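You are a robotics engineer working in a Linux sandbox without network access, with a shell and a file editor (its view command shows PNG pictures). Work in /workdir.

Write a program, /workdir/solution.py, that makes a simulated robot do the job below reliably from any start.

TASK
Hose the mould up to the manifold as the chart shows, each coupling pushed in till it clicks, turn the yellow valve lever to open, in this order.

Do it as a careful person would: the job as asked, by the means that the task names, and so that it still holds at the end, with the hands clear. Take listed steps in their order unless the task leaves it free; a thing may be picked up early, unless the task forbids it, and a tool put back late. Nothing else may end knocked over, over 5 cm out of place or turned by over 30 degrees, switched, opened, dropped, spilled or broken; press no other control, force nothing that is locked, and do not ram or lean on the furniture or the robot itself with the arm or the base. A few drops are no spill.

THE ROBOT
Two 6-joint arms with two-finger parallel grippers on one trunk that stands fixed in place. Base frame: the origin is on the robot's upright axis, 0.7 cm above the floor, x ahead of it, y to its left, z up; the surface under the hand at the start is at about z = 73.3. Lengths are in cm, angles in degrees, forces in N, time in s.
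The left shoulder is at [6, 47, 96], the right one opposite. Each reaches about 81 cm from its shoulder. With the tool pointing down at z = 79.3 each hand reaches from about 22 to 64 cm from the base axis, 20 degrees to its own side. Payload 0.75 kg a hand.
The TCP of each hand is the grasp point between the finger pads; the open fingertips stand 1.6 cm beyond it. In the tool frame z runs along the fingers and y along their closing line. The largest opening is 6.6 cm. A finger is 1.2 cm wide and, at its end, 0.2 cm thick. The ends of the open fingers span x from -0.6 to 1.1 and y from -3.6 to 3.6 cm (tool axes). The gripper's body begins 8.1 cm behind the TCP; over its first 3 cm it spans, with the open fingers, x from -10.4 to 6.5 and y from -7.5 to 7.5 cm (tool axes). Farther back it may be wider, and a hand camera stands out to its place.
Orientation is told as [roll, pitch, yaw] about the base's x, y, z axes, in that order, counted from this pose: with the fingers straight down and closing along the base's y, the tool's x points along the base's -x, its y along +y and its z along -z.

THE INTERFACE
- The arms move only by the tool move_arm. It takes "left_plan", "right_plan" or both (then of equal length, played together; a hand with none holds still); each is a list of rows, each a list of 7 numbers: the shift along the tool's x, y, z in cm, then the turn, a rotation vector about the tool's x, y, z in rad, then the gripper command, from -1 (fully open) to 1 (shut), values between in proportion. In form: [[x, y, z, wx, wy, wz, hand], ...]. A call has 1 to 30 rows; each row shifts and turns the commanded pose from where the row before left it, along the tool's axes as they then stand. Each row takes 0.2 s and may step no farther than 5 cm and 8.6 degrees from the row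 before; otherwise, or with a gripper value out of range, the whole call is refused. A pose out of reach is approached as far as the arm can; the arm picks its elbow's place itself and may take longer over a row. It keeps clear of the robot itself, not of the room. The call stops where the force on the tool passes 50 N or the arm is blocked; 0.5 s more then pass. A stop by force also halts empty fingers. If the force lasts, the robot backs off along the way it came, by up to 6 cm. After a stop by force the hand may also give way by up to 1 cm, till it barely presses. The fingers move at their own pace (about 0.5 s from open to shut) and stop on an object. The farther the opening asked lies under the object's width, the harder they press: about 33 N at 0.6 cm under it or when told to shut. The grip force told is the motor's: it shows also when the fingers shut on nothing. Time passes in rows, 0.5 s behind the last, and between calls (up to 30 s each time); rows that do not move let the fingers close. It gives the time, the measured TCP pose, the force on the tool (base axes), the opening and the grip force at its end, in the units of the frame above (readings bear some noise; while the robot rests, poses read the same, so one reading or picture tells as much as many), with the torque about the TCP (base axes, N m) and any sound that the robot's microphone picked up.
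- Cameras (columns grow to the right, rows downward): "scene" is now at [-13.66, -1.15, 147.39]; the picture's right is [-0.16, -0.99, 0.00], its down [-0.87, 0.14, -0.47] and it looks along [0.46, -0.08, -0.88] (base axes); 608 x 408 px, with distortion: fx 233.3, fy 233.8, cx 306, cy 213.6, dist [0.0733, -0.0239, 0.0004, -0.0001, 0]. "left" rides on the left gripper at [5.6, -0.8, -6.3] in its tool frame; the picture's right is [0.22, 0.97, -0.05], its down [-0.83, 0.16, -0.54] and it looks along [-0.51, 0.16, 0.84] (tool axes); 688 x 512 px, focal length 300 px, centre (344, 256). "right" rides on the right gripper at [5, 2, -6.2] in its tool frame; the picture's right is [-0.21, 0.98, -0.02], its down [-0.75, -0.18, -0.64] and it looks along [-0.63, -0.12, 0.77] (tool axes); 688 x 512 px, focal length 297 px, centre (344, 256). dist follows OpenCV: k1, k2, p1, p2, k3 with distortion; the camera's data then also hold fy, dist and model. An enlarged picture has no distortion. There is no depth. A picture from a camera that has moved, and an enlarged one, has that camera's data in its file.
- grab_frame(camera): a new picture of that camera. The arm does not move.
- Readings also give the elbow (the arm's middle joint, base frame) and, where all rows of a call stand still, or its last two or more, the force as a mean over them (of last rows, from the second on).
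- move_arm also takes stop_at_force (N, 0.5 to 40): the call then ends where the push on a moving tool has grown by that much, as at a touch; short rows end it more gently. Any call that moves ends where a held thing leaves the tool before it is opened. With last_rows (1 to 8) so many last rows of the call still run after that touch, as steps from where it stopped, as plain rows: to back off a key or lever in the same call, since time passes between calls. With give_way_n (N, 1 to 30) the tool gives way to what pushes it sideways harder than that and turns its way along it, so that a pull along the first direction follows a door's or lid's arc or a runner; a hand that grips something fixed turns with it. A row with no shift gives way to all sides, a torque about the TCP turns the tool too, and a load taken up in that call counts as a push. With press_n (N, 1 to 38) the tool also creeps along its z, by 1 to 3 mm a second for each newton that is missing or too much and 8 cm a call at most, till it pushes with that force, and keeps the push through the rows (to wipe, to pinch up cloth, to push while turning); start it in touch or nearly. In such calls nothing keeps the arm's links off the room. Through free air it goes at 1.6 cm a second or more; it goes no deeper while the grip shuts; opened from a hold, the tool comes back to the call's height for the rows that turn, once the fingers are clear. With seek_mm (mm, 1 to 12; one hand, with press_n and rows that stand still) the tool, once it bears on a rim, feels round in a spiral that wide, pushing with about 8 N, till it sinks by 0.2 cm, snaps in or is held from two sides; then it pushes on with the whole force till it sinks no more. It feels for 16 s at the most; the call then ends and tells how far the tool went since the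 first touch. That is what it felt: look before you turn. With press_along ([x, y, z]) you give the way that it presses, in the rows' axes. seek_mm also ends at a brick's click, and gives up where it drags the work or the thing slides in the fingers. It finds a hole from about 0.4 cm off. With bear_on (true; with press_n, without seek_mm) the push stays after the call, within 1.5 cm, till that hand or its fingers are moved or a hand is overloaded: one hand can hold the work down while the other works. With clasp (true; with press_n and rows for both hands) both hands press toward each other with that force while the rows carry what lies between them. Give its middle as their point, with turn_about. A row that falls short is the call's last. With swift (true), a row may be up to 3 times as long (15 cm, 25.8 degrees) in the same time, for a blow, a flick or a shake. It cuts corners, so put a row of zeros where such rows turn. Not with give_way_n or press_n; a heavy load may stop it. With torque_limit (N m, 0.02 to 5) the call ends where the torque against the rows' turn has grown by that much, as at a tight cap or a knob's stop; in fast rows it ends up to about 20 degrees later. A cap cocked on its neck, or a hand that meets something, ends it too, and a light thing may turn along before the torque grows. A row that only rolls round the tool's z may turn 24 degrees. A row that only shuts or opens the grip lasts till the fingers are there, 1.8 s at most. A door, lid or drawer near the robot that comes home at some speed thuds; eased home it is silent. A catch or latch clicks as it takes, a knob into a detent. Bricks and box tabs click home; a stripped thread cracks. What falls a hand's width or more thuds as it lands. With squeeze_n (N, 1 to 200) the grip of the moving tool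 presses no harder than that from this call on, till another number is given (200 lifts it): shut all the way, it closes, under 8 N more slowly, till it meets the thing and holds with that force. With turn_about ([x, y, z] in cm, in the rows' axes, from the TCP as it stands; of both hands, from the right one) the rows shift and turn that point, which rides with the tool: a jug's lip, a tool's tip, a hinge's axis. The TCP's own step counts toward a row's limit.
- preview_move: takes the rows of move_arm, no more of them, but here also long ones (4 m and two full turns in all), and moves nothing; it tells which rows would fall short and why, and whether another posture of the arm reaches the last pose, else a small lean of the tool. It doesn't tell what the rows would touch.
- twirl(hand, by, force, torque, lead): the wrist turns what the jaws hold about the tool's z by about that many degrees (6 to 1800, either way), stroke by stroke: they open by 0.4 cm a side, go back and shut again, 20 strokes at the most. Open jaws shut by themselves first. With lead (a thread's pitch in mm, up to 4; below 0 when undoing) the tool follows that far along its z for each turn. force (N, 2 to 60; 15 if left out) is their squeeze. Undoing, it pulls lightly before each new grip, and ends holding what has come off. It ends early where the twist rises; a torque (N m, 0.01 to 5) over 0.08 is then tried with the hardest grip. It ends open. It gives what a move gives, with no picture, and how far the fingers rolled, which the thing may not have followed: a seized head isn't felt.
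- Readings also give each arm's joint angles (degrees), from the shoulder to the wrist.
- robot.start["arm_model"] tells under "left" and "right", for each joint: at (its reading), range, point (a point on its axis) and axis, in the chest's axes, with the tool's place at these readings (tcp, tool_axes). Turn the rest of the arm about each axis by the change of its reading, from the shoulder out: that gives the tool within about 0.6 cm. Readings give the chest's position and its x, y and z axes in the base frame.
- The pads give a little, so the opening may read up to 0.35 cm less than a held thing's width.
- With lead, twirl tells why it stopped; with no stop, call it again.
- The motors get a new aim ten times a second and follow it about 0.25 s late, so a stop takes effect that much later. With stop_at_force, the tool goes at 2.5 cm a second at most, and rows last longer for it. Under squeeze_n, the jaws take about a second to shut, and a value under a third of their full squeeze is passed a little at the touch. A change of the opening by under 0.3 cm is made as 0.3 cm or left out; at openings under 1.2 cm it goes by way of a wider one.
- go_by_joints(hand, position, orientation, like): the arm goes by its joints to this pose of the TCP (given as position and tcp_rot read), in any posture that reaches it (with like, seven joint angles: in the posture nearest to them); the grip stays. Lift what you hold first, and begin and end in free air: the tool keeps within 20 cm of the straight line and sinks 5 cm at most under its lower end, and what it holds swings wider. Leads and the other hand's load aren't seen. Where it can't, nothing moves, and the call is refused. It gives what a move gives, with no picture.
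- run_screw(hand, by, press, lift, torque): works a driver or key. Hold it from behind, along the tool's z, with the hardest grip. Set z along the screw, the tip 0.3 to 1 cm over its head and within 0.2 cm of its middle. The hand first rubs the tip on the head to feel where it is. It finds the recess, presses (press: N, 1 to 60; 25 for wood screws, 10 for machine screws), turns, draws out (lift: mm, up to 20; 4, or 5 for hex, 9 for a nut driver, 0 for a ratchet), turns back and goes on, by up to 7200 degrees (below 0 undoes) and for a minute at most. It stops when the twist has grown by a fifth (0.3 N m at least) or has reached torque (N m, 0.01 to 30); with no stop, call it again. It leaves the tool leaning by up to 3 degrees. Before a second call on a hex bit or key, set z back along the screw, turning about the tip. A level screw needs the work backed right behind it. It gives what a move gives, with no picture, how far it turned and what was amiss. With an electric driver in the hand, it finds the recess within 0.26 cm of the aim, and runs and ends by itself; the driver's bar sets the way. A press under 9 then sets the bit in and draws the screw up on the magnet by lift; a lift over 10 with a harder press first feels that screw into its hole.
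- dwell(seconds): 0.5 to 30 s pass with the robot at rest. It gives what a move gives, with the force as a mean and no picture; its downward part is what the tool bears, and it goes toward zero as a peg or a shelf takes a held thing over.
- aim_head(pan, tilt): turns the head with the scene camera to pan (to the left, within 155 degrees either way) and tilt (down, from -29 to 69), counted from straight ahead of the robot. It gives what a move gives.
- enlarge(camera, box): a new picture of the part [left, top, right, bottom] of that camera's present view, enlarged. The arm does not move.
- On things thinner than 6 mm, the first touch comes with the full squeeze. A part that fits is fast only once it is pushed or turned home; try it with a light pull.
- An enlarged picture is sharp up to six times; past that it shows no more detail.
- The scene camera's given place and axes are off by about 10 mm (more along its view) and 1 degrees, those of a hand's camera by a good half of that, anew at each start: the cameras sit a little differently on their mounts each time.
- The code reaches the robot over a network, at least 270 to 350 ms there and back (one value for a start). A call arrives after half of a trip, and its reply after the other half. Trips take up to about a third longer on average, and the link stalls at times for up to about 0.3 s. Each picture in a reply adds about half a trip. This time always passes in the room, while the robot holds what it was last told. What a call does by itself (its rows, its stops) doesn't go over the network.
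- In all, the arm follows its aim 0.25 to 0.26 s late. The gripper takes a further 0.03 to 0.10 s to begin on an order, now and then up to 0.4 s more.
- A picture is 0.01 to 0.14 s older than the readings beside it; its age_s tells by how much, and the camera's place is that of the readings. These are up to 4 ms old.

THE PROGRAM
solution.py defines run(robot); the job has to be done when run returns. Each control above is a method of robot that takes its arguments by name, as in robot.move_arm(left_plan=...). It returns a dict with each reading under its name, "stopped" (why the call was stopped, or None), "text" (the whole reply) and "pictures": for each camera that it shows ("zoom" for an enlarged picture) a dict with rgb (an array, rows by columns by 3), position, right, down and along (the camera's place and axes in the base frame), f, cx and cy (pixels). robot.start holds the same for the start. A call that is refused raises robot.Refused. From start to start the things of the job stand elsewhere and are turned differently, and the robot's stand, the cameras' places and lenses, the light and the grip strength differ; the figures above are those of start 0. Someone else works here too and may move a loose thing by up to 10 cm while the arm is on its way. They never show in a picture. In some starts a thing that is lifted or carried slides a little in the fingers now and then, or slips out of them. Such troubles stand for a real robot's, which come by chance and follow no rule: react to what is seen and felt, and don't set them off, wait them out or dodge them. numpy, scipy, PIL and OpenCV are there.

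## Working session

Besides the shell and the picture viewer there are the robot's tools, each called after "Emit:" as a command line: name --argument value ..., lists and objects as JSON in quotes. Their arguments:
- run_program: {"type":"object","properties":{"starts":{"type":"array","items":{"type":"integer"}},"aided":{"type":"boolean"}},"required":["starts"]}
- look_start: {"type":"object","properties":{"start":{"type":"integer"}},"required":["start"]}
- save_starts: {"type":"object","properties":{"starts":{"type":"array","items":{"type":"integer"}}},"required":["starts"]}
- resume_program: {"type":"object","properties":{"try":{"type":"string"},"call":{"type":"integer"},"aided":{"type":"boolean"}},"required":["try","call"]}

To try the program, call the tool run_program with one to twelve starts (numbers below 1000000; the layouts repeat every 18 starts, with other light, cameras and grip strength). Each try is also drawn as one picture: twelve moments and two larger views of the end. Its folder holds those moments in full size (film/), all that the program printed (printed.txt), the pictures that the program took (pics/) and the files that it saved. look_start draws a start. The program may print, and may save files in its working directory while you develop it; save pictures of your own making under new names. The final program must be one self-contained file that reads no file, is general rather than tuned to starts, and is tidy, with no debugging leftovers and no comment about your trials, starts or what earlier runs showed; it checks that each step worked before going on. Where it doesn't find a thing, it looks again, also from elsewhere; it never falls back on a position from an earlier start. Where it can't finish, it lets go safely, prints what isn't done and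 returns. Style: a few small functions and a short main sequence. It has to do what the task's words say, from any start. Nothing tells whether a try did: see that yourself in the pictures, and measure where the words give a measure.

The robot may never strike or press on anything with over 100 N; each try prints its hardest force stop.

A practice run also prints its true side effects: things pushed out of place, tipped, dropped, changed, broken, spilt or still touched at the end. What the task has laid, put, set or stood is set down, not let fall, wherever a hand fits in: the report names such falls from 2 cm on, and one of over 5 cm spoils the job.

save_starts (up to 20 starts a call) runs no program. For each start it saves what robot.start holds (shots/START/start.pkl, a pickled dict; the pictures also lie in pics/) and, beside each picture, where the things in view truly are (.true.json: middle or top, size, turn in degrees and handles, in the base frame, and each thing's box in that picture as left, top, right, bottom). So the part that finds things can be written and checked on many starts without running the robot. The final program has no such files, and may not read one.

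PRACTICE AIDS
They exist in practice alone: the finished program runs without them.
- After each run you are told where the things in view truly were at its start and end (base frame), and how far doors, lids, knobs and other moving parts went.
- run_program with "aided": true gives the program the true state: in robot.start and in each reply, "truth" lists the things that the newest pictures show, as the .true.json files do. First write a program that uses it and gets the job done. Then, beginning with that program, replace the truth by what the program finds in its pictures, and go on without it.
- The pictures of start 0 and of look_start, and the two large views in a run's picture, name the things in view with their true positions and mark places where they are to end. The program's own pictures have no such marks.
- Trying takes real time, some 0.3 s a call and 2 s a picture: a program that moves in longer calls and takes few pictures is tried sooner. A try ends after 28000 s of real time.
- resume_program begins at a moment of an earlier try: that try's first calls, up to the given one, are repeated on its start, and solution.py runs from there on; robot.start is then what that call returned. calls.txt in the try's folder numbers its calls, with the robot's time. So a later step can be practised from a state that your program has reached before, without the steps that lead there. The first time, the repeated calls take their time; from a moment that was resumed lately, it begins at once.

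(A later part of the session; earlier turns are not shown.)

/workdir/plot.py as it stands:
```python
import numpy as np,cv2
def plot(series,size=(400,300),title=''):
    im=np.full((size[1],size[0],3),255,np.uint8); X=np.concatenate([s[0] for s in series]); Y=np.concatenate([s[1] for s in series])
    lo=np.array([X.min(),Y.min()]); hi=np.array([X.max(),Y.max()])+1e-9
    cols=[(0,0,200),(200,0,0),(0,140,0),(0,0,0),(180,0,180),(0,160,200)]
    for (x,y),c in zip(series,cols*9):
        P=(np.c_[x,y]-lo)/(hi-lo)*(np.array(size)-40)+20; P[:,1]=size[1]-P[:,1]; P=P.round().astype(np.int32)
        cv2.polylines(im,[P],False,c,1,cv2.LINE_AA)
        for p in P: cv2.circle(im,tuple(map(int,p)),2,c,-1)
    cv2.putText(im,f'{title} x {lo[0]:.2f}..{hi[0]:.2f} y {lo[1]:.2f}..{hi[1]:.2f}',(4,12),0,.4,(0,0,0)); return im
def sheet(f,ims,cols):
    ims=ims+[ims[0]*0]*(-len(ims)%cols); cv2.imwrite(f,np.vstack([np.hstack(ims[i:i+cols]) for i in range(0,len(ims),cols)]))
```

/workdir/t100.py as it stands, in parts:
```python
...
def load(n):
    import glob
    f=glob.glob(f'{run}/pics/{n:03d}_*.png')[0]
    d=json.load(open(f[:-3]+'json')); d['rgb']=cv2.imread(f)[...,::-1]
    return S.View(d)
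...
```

Emit:
run_program --starts '[714,715,716,717,718,719,720,721,722,723,724,725]'

```text
start 714: the program ran to its end; ended at 697 s after 366 calls; force stops 0; side effects: none; picture: runs/117_start714/film.png
truly, at the start (base frame, cm): black hose middle [42.0, 17.7, 75.4]; black coupling middle [50.6, 20.4, 75.8], turned -104.0 degrees; black coupling middle [53.5, 17.5, 75.8], turned -72.0 degrees; red hose middle [27.3, -9.8, 75.4]; red coupling middle [39.2, 2.9, 75.8], turned -82.0 degrees; red coupling middle [37.6, -22.5, 75.8], turned -96.0 degrees; blue hose middle [31.6, -22.8, 75.7]; blue coupling middle [41.6, -15.9, 75.8], turned -88.0 degrees; blue coupling middle [42.9, -26.4, 75.8], turned -74.0 degrees; yellow valve lever middle [54.0, 3.2, 84.8], turned to 0.0 degrees (shut 0.0, open 90.0); steel mould middle [56.9, -23.5, 80.2], turned -115.0 degrees
truly, at the end (base frame, cm): black hose middle [39.5, -15.7, 79.0]; black coupling middle [50.1, -17.3, 80.5], turned -115.0 degrees; black coupling middle [47.7, -22.4, 80.5], turned -114.0 degrees; red hose middle [38.3, -8.9, 80.3]; red coupling middle [50.0, 5.6, 80.5], turned -95.0 degrees; red coupling middle [45.4, -27.5, 80.5], turned -115.0 degrees; blue hose middle [41.5, -5.3, 79.1]; blue coupling middle [52.4, -12.2, 80.4], turned -117.0 degrees; blue coupling middle [49.2, -0.7, 80.5], turned -96.0 degrees; yellow valve lever middle [57.9, -1.7, 84.8], turned to 90.0 degrees (shut 0.0, open 90.0)
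truly, parts that move: yellow valve lever turns from 0 (shut) to 90 (open) degrees: 0 at the start, 0 to 90 on the way, 90 at the end

start 715: the program ran to its end; ended at 704 s after 388 calls; force stops 0; side effects: none; picture: runs/117_start715/film.png
truly, at the start (base frame, cm): black hose middle [30.4, 10.6, 74.3]; black coupling middle [40.1, 17.2, 74.7], turned -78.0 degrees; black coupling middle [41.3, 7.6, 74.7], turned -82.0 degrees; red hose middle [25.4, -14.3, 74.3]; red coupling middle [37.4, -7.0, 74.7], turned -112.0 degrees; red coupling middle [35.7, -26.7, 74.7], turned -100.0 degrees; blue hose middle [25.1, -39.6, 74.3]; blue coupling middle [38.6, -36.4, 74.7], turned -102.0 degrees; blue coupling middle [32.3, -45.8, 74.7], turned -80.0 degrees; yellow valve lever middle [50.2, -0.1, 83.7], turned to 0.0 degrees (shut 0.0, open 90.0); steel mould middle [51.8, -23.7, 79.1], turned -63.0 degrees
truly, at the end (base frame, cm): black hose middle [34.7, -32.3, 77.7]; black coupling middle [42.6, -25.2, 79.3], turned -65.0 degrees; black coupling middle [45.2, -30.2, 79.3], turned -62.0 degrees; red hose middle [40.7, -17.8, 80.0]; red coupling middle [46.0, 1.9, 79.4], turned -89.0 degrees; red coupling middle [47.8, -35.2, 79.4], turned -63.0 degrees; blue hose middle [33.0, -13.3, 79.2]; blue coupling middle [40.1, -20.2, 79.3], turned 117.0 degrees; blue coupling middle [45.8, -4.5, 79.3], turned -89.0 degrees; yellow valve lever middle [54.6, -4.6, 83.7], turned to 90.0 degrees (shut 0.0, open 90.0); red tape gun middle [39.5, 74.1, 76.7], turned 4.0 degrees
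truly, parts that move: yellow valve lever turns from 0 (shut) to 90 (open) degrees: 0 at the start, 0 to 90 on the way, 90 at the end

start 716: the program ran to its end; ended at 652 s after 360 calls; force stops 0; side effects: none; picture: runs/117_start716/film.png
truly, at the start (base frame, cm): black hose middle [24.5, 26.9, 74.4]; black coupling middle [37.4, 24.9, 74.7], turned -117.0 degrees; black coupling middle [28.0, 16.4, 74.7], turned -128.0 degrees; red hose middle [29.8, 0.3, 74.3]; red coupling middle [38.8, 15.5, 74.7], turned -61.0 degrees; red coupling middle [41.5, -6.0, 74.7], turned -57.0 degrees; blue hose middle [28.0, -35.2, 74.4]; blue coupling middle [38.7, -34.7, 74.7], turned -129.0 degrees; blue coupling middle [36.6, -44.6, 74.7], turned -109.0 degrees; yellow valve lever middle [49.3, 8.0, 83.8], turned to 0.0 degrees (shut 0.0, open 90.0); steel mould middle [55.0, -17.0, 79.1], turned -103.0 degrees
truly, at the end (base frame, cm): black hose middle [36.6, -12.6, 77.1]; black coupling middle [47.0, -12.3, 79.4], turned -104.0 degrees; black coupling middle [45.7, -17.8, 79.4], turned -103.0 degrees; red hose middle [35.7, -5.7, 78.4]; red coupling middle [45.0, 10.1, 79.4], turned -91.0 degrees; red coupling middle [44.5, -23.2, 79.4], turned -103.0 degrees; blue hose middle [36.2, -1.6, 76.9]; blue coupling middle [44.9, 3.7, 79.4], turned -92.0 degrees; blue coupling middle [48.2, -6.9, 79.4], turned -101.0 degrees; yellow valve lever middle [53.7, 3.4, 83.8], turned to 90.0 degrees (shut 0.0, open 90.0)
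truly, parts that move: yellow valve lever turns from 0 (shut) to 90 (open) degrees: 0 at the start, 0 to 90 on the way, 90 at the end

start 717: the program ran to its end; ended at 522 s after 290 calls; force stops 0; side effects: none; picture: runs/117_start717/film.png
truly, at the start (base frame, cm): black hose middle [38.2, 29.2, 73.7]; black coupling middle [45.1, 39.0, 74.1], turned -57.0 degrees; black coupling middle [49.2, 30.0, 74.1], turned -56.0 degrees; red hose middle [26.0, 6.8, 73.7]; red coupling middle [39.0, 14.1, 74.1], turned -110.0 degrees; red coupling middle [35.3, -4.7, 74.1], turned -91.0 degrees; blue hose middle [31.0, -24.6, 73.7]; blue coupling middle [35.0, -12.5, 74.1], turned -62.0 degrees; blue coupling middle [45.8, -28.0, 74.1], turned -80.0 degrees; yellow valve lever middle [52.7, 14.9, 83.2], turned to 0.0 degrees (shut 0.0, open 90.0); steel mould middle [60.9, -9.7, 78.5], turned -32.0 degrees
truly, at the end (base frame, cm): black hose middle [50.6, -25.9, 77.2]; black coupling middle [53.7, -15.7, 78.8], turned -33.0 degrees; black coupling middle [58.5, -18.7, 78.8], turned -32.0 degrees; red hose middle [33.7, 2.9, 75.1]; red coupling middle [48.5, 17.1, 78.8], turned -93.0 degrees; red coupling middle [28.2, -19.2, 74.1], turned -179.0 degrees; blue hose middle [40.7, -3.1, 77.4]; blue coupling middle [48.0, 10.7, 78.8], turned -93.0 degrees; blue coupling middle [49.0, -12.6, 78.8], turned -35.0 degrees; yellow valve lever middle [52.7, 14.9, 83.2], turned to 0.0 degrees (shut 0.0, open 90.0)
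truly, parts that move: yellow valve lever turns from 0 (shut) to 90 (open) degrees: 0 at the start, 0 to 0 on the way, 0 at the end
Port 4: the red hose is too short for the way the mould stands.
Stopped: the valve has to stay shut while a port is empty. Not done: port 4, the valve.

start 718: the program ran to its end; ended at 880 s after 486 calls; force stops 0; side effects: none; picture: runs/117_start718/film.png
truly, at the start (base frame, cm): black hose middle [27.6, 9.9, 75.0]; black coupling middle [38.2, 16.3, 75.3], turned -78.0 degrees; black coupling middle [37.5, 7.2, 75.3], turned -72.0 degrees; red hose middle [31.1, -14.2, 74.9]; red coupling middle [39.3, -0.7, 75.3], turned -75.0 degrees; red coupling middle [44.9, -21.9, 75.3], turned -75.0 degrees; blue hose middle [31.3, -39.4, 75.0]; blue coupling middle [36.0, -27.6, 75.3], turned -53.0 degrees; blue coupling middle [40.7, -35.4, 75.3], turned -21.0 degrees; yellow valve lever middle [49.9, 4.7, 84.4], turned to 0.0 degrees (shut 0.0, open 90.0)
truly, at the end (base frame, cm): black hose middle [41.3, -19.7, 78.9]; black coupling middle [50.5, -15.1, 80.0], turned -104.0 degrees; black coupling middle [49.0, -20.4, 80.0], turned -105.0 degrees; red hose middle [36.9, -9.5, 78.8]; red coupling middle [45.5, 6.2, 80.0], turned -85.0 degrees; red coupling middle [47.6, -25.9, 80.0], turned -105.0 degrees; blue hose middle [38.8, -6.2, 77.5]; blue coupling middle [46.0, -0.1, 80.0], turned -85.0 degrees; blue coupling middle [52.0, -9.7, 80.0], turned -103.0 degrees; yellow valve lever middle [54.8, 0.6, 84.4], turned to 90.0 degrees (shut 0.0, open 90.0); red tape gun middle [31.5, 77.3, 77.3], turned 10.0 degrees
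truly, parts that move: yellow valve lever turns from 0 (shut) to 90 (open) degrees: 0 at the start, 0 to 90 on the way, 90 at the end
Port 4: the right arm was stopped.
Port 4: the coupling does not go into port 4.

start 719: the program ran to its end; ended at 722 s after 384 calls; force stops 0; side effects: none; picture: runs/117_start719/film.png
truly, at the start (base frame, cm): black hose middle [24.4, 20.7, 75.0]; black coupling middle [36.3, 21.1, 75.3], turned -106.0 degrees; black coupling middle [32.5, 17.6, 75.3], turned -75.0 degrees; red hose middle [34.1, -14.1, 74.9]; red coupling middle [39.3, 2.7, 75.3], turned -53.0 degrees; red coupling middle [47.8, -19.2, 75.3], turned -53.0 degrees; blue hose middle [33.1, -40.1, 75.0]; blue coupling middle [41.1, -32.3, 75.3], turned -75.0 degrees; blue coupling middle [44.4, -38.5, 75.3], turned -52.0 degrees; yellow valve lever middle [50.5, 8.9, 84.4], turned to 0.0 degrees (shut 0.0, open 90.0)
truly, at the end (base frame, cm): black hose middle [44.3, -4.9, 77.4]; black coupling middle [54.8, -6.5, 80.0], turned -119.0 degrees; black coupling middle [52.1, -11.5, 80.0], turned -116.0 degrees; red hose middle [37.7, -1.2, 77.8]; red coupling middle [46.4, 11.2, 80.0], turned -96.0 degrees; red coupling middle [49.4, -16.5, 80.0], turned -116.0 degrees; blue hose middle [42.0, 0.6, 77.9]; blue coupling middle [45.7, 4.9, 80.0], turned -95.0 degrees; blue coupling middle [57.2, -1.6, 80.0], turned -115.0 degrees; yellow valve lever middle [54.5, 4.0, 84.4], turned to 90.0 degrees (shut 0.0, open 90.0)
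truly, parts that move: yellow valve lever turns from 0 (shut) to 90 (open) degrees: 0 at the start, 0 to 90 on the way, 90 at the end

start 720: the program ran to its end; ended at 846 s after 444 calls; force stops 0; side effects: none; picture: runs/117_start720/film.png
truly, at the start (base frame, cm): black hose middle [27.0, 6.2, 73.8]; black coupling middle [27.6, 19.1, 74.2], turned -30.0 degrees; black coupling middle [40.2, 7.9, 74.2], turned -58.0 degrees; red hose middle [38.7, -10.9, 73.8]; red coupling middle [49.1, -1.0, 74.2], turned -100.0 degrees; red coupling middle [51.1, -21.8, 74.2], turned -90.0 degrees; blue hose middle [31.9, -35.3, 73.8]; blue coupling middle [41.1, -28.0, 74.2], turned -96.0 degrees; blue coupling middle [43.7, -43.8, 74.2], turned -101.0 degrees; yellow valve lever middle [54.1, 10.2, 83.3], turned to 0.0 degrees (shut 0.0, open 90.0)
truly, at the end (base frame, cm): black hose middle [45.7, -22.6, 77.1]; black coupling middle [53.8, -15.8, 78.9], turned -66.0 degrees; black coupling middle [56.1, -20.9, 78.9], turned -66.0 degrees; red hose middle [48.6, -8.6, 79.4]; red coupling middle [49.6, 11.6, 78.9], turned -82.0 degrees; red coupling middle [58.4, -26.0, 78.9], turned -67.0 degrees; blue hose middle [40.9, -4.6, 77.6]; blue coupling middle [51.5, -10.7, 78.9], turned 114.0 degrees; blue coupling middle [50.2, 5.3, 78.9], turned 95.0 degrees; yellow valve lever middle [59.0, 6.1, 83.3], turned to 90.0 degrees (shut 0.0, open 90.0)
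truly, parts that move: yellow valve lever turns from 0 (shut) to 90 (open) degrees: 0 at the start, 0 to 90 on the way, 90 at the end

start 721: the program ran to its end; ended at 716 s after 381 calls; force stops 0; side effects: none; picture: runs/117_start721/film.png
truly, at the start (base frame, cm): black hose middle [37.2, 20.6, 73.8]; black coupling middle [48.3, 25.5, 74.1], turned -86.0 degrees; black coupling middle [46.8, 16.0, 74.1], turned -84.0 degrees; red hose middle [32.4, -0.3, 73.7]; red coupling middle [44.7, 10.3, 74.1], turned -101.0 degrees; red coupling middle [39.9, -17.9, 74.1], turned -126.0 degrees; blue hose middle [35.5, -17.0, 74.0]; blue coupling middle [43.1, -23.6, 74.1], turned -180.0 degrees; blue coupling middle [33.7, -30.8, 74.1], turned -165.0 degrees; yellow valve lever middle [55.3, 10.6, 83.2], turned to 0.0 degrees (shut 0.0, open 90.0)
truly, at the end (base frame, cm): black hose middle [41.8, -14.8, 77.0]; black coupling middle [52.0, -11.8, 78.8], turned -90.0 degrees; black coupling middle [52.0, -17.5, 78.8], turned -89.0 degrees; red hose middle [43.4, -5.5, 78.2]; red coupling middle [51.0, 12.4, 78.8], turned -87.0 degrees; red coupling middle [52.0, -23.0, 78.8], turned -90.0 degrees; blue hose middle [41.0, -0.5, 76.8]; blue coupling middle [51.1, 6.0, 78.8], turned -88.0 degrees; blue coupling middle [51.9, -6.3, 78.8], turned -89.0 degrees; yellow valve lever middle [60.0, 6.3, 83.2], turned to 90.0 degrees (shut 0.0, open 90.0)
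truly, parts that move: yellow valve lever turns from 0 (shut) to 90 (open) degrees: 0 at the start, 0 to 90 on the way, 90 at the end

start 722: the program ran to its end; ended at 635 s after 339 calls; force stops 0; side effects: none; picture: runs/117_start722/film.png
truly, at the start (base frame, cm): black hose middle [36.5, 12.3, 75.1]; black coupling middle [43.1, 22.6, 75.4], turned -58.0 degrees; black coupling middle [48.3, 11.3, 75.4], turned -67.0 degrees; red hose middle [25.0, -6.8, 75.0]; red coupling middle [39.4, 5.2, 75.4], turned -80.0 degrees; red coupling middle [31.5, -22.8, 75.4], turned -115.0 degrees; blue hose middle [32.4, -47.1, 75.1]; blue coupling middle [35.8, -35.1, 75.4], turned -53.0 degrees; blue coupling middle [45.2, -45.1, 75.4], turned -48.0 degrees; yellow valve lever middle [53.0, 0.2, 84.5], turned to 0.0 degrees (shut 0.0, open 90.0); steel mould middle [59.0, -26.0, 79.8], turned -99.0 degrees
truly, at the end (base frame, cm): black hose middle [40.2, -23.2, 78.2]; black coupling middle [50.7, -21.9, 80.1], turned -99.0 degrees; black coupling middle [49.9, -27.4, 80.1], turned -99.0 degrees; red hose middle [40.7, -14.8, 79.5]; red coupling middle [48.8, 2.3, 80.1], turned -92.0 degrees; red coupling middle [49.0, -32.9, 80.1], turned -99.0 degrees; blue hose middle [39.6, -10.3, 77.8]; blue coupling middle [48.4, -4.0, 80.1], turned -93.0 degrees; blue coupling middle [51.6, -16.3, 80.1], turned -99.0 degrees; yellow valve lever middle [57.2, -4.5, 84.5], turned to 90.0 degrees (shut 0.0, open 90.0); red tape gun middle [45.2, 74.7, 77.4], turned 2.0 degrees
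truly, parts that move: yellow valve lever turns from 0 (shut) to 90 (open) degrees: 0 at the start, 0 to 90 on the way, 90 at the end

start 723: the program ran to its end; ended at 732 s after 404 calls; force stops 0; side effects: none; picture: runs/117_start723/film.png
truly, at the start (base frame, cm): black hose middle [28.6, 33.7, 73.7]; black coupling middle [36.6, 26.3, 74.1], turned -156.0 degrees; black coupling middle [31.8, 23.7, 74.1], turned -138.0 degrees; red hose middle [25.4, -1.5, 73.7]; red coupling middle [33.8, 7.4, 74.1], turned -101.0 degrees; red coupling middle [38.5, -4.8, 74.1], turned -52.0 degrees; blue hose middle [26.9, -23.5, 73.7]; blue coupling middle [35.9, -23.3, 74.1], turned -130.0 degrees; blue coupling middle [38.2, -28.6, 74.1], turned -90.0 degrees; yellow valve lever middle [51.6, 15.5, 83.2], turned to 0.0 degrees (shut 0.0, open 90.0); steel mould middle [57.0, -9.2, 78.5], turned -79.0 degrees
truly, at the end (base frame, cm): black hose middle [38.5, -13.4, 76.6]; black coupling middle [47.8, -8.2, 78.8], turned -79.0 degrees; black coupling middle [48.9, -13.7, 78.8], turned -78.0 degrees; red hose middle [42.1, -1.0, 78.9]; red coupling middle [47.5, 17.8, 78.8], turned -95.0 degrees; red coupling middle [49.9, -19.2, 78.8], turned -80.0 degrees; blue hose middle [36.5, 4.2, 76.8]; blue coupling middle [46.8, 11.5, 78.8], turned -96.0 degrees; blue coupling middle [46.7, -2.8, 78.8], turned -78.0 degrees; yellow valve lever middle [55.6, 10.5, 83.2], turned to 90.0 degrees (shut 0.0, open 90.0)
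truly, parts that move: yellow valve lever turns from 0 (shut) to 90 (open) degrees: 0 at the start, 0 to 90 on the way, 90 at the end

start 724: the program ran to its end; ended at 592 s after 325 calls; force stops 0; side effects: none; picture: runs/117_start724/film.png
truly, at the start (base frame, cm): black hose middle [31.4, 11.1, 74.6]; black coupling middle [42.7, 17.0, 74.9], turned -87.0 degrees; black coupling middle [40.2, 2.0, 74.9], turned -110.0 degrees; red hose middle [30.7, -18.3, 74.5]; red coupling middle [41.2, -5.3, 74.9], turned -75.0 degrees; red coupling middle [42.2, -25.7, 74.9], turned -67.0 degrees; blue hose middle [27.8, -25.4, 74.8]; blue coupling middle [40.3, -20.1, 74.9], turned -98.0 degrees; blue coupling middle [36.0, -35.6, 74.9], turned -107.0 degrees; yellow valve lever middle [52.6, 3.2, 84.0], turned to 0.0 degrees (shut 0.0, open 90.0); steel mould middle [56.8, -22.1, 79.3], turned -77.0 degrees
truly, at the end (base frame, cm): black hose middle [38.3, -26.6, 77.7]; black coupling middle [47.5, -21.4, 79.6], turned -78.0 degrees; black coupling middle [48.9, -26.9, 79.6], turned -76.0 degrees; red hose middle [42.3, -14.5, 80.0]; red coupling middle [48.2, 4.7, 79.6], turned -83.0 degrees; red coupling middle [50.2, -32.2, 79.6], turned -78.0 degrees; blue hose middle [37.3, -10.4, 79.4]; blue coupling middle [46.3, -15.9, 79.6], turned 139.0 degrees; blue coupling middle [48.6, -1.6, 79.6], turned -84.0 degrees; yellow valve lever middle [57.4, -0.9, 84.0], turned to 90.0 degrees (shut 0.0, open 90.0); red tape gun middle [35.1, 76.1, 76.9], turned 9.0 degrees
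truly, parts that move: yellow valve lever turns from 0 (shut) to 90 (open) degrees: 0 at the start, 0 to 90 on the way, 90 at the end

start 725: the program ran to its end; ended at 806 s after 441 calls; force stops 0; side effects: none; picture: runs/117_start725/film.png
truly, at the start (base frame, cm): black hose middle [31.5, 29.2, 74.6]; black coupling middle [43.7, 31.3, 74.9], turned -110.0 degrees; black coupling middle [37.5, 18.0, 74.9], turned -123.0 degrees; red hose middle [26.5, -10.9, 74.5]; red coupling middle [34.5, 4.2, 74.9], turned -65.0 degrees; red coupling middle [40.1, -19.9, 74.9], turned -81.0 degrees; blue hose middle [33.4, -26.8, 75.0]; blue coupling middle [43.9, -26.3, 75.0], turned -127.0 degrees; blue coupling middle [43.0, -34.5, 74.9], turned -100.0 degrees; yellow valve lever middle [46.5, 6.8, 84.0], turned to 0.0 degrees (shut 0.0, open 90.0); steel mould middle [62.3, -11.4, 79.3], turned -55.0 degrees
truly, at the end (base frame, cm): black hose middle [46.8, -22.4, 77.6]; black coupling middle [53.5, -14.1, 79.6], turned -56.0 degrees; black coupling middle [56.7, -18.8, 79.6], turned -55.0 degrees; red hose middle [45.1, -9.6, 80.0]; red coupling middle [42.1, 8.6, 79.6], turned -88.0 degrees; red coupling middle [59.8, -23.3, 79.6], turned -57.0 degrees; blue hose middle [37.2, -7.9, 77.2]; blue coupling middle [50.2, -9.6, 79.6], turned 124.0 degrees; blue coupling middle [42.1, 2.2, 79.6], turned -88.0 degrees; yellow valve lever middle [51.0, 2.4, 84.0], turned to 90.0 degrees (shut 0.0, open 90.0); red tape gun middle [33.8, 80.7, 76.9], turned 5.0 degrees
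truly, parts that move: yellow valve lever turns from 0 (shut) to 90 (open) degrees: 0 at the start, 0 to 90 on the way, 90 at the end
Port 1: the blue hose was not gripped.
Port 1: the blue hose was not gripped.
Port 1: the blue hose was not gripped.
Port 1: the blue coupling is not where it was seen.
```

```bash
cd /workdir && cmp solution.py tmp/final_v12.py && echo same; grep -nE "note\(|snapshot|truth|pickle|open\(|#DEV|imwrite" solution.py; grep -n "print(" solution.py; rm -f tmp/m.png; cat > t127.py <<'E'
import glob,cv2,json,numpy as np
from plot import sheet
ims=[]
for s in range(716,726):
    F=sorted(f for f in glob.glob(f'runs/117_start{s}/pics/*.png') if json.load(open(f[:-3]+'json'))['position'][2]>130)
    n=[int(f.split('/')[-1][:3]) for f in F]
    last_hand=max(int(f.split('/')[-1][:3]) for f in glob.glob(f'runs/117_start{s}/pics/*.png') if f not in F)
    after=[f for f,k in zip(F,n) if k>last_hand]
    for f in (after[-1] if len(after)>2 else after[0],after[1]):
        im=cv2.resize(cv2.imread(f),(372,250),interpolation=cv2.INTER_AREA); im=(255*(im/255)**.8).astype(np.uint8)
        cv2.putText(im,str(s),(3,16),0,.6,(0,0,255),2); ims.append(im)
sheet('tmp/m.png',ims,4)
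E
python t127.py; cat runs/11[567]_*/printed.txt | sort | uniq -c | sort -rn
```

```text
same
946:        print(f"Port {name}: {why}.")
1524:            print(f"Port {port}: {why}.")
1601:        print(f"Stopped: {why}. Not done: {', '.join(undone)}.")
      8 Stopped: the valve has to stay shut while a port is empty. Not done: port 4, the valve.
      8 Port 4: the red hose is too short for the way the mould stands.
      4 Port 1: the blue hose was not gripped.
      2 Port 3: the coupling did not click in port 3.
      1 Port 4: the right arm was stopped.
      1 Port 4: the coupling does not go into port 4.
      1 Port 2: the coupling did not click in port 2.
      1 Port 1: the right arm was stopped.
      1 Port 1: the blue coupling is not where it was seen.
```

View /workdir/tmp/m.png

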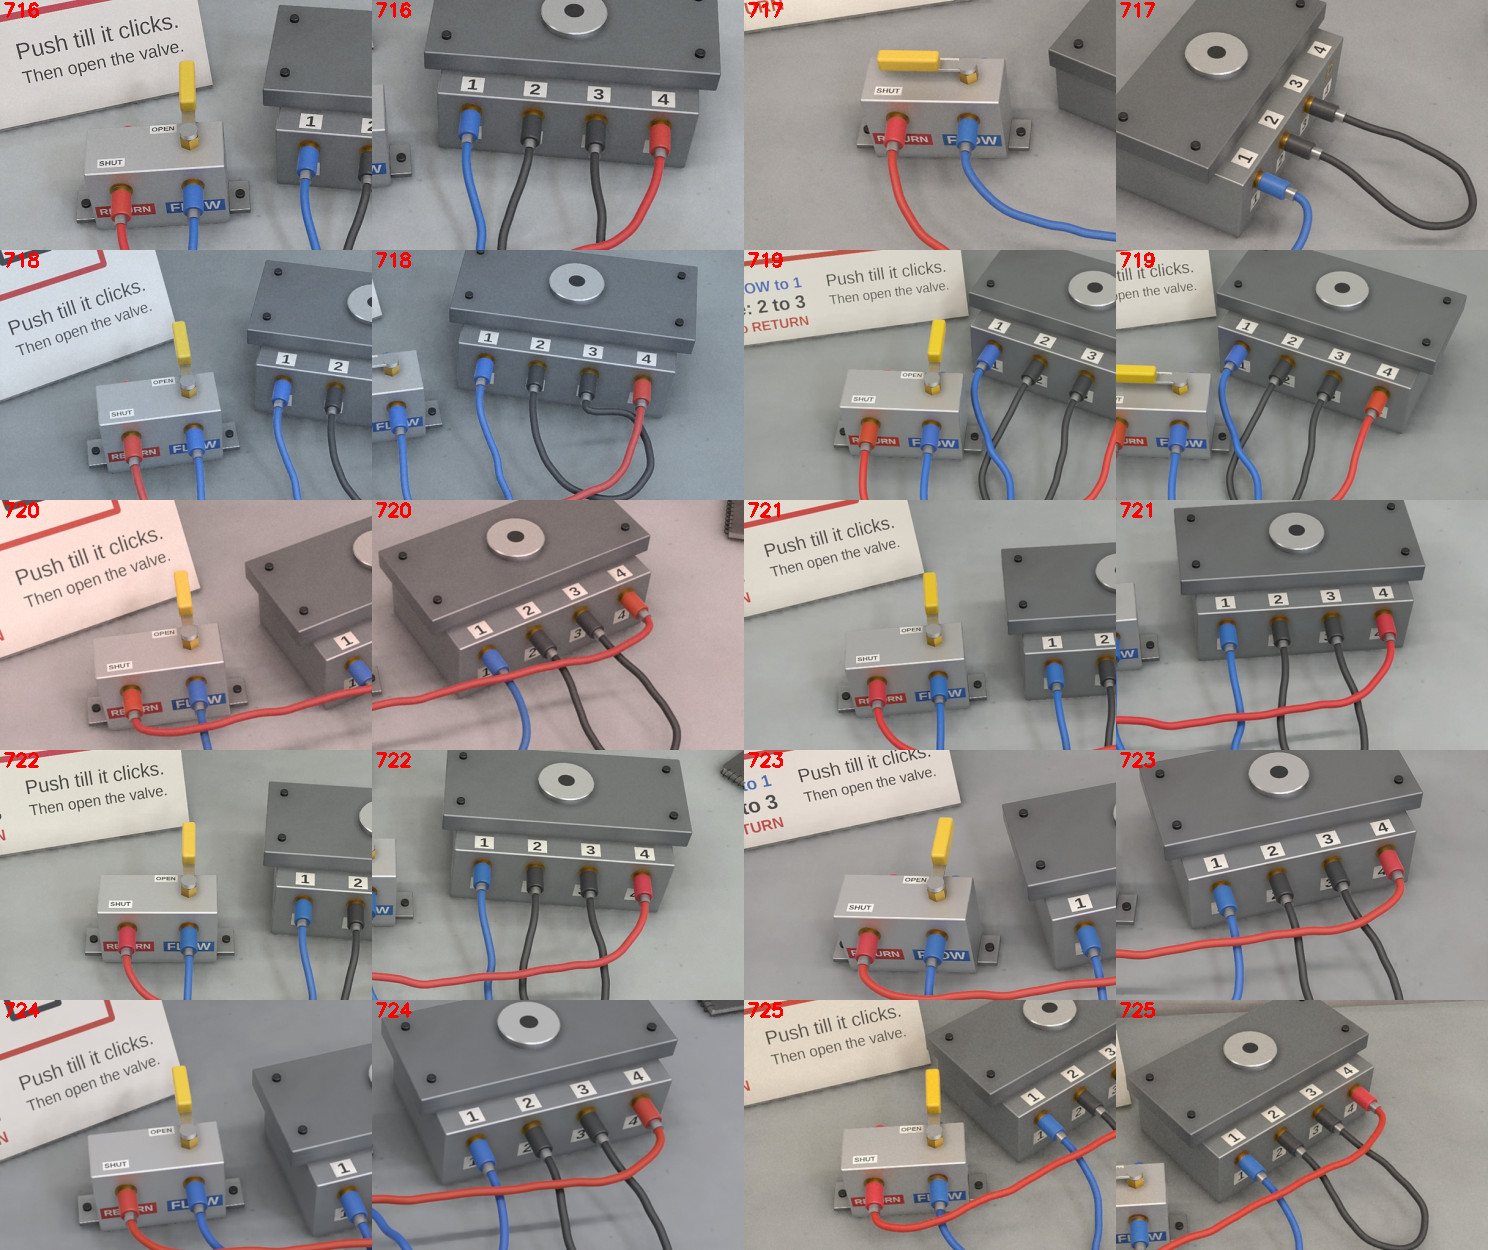

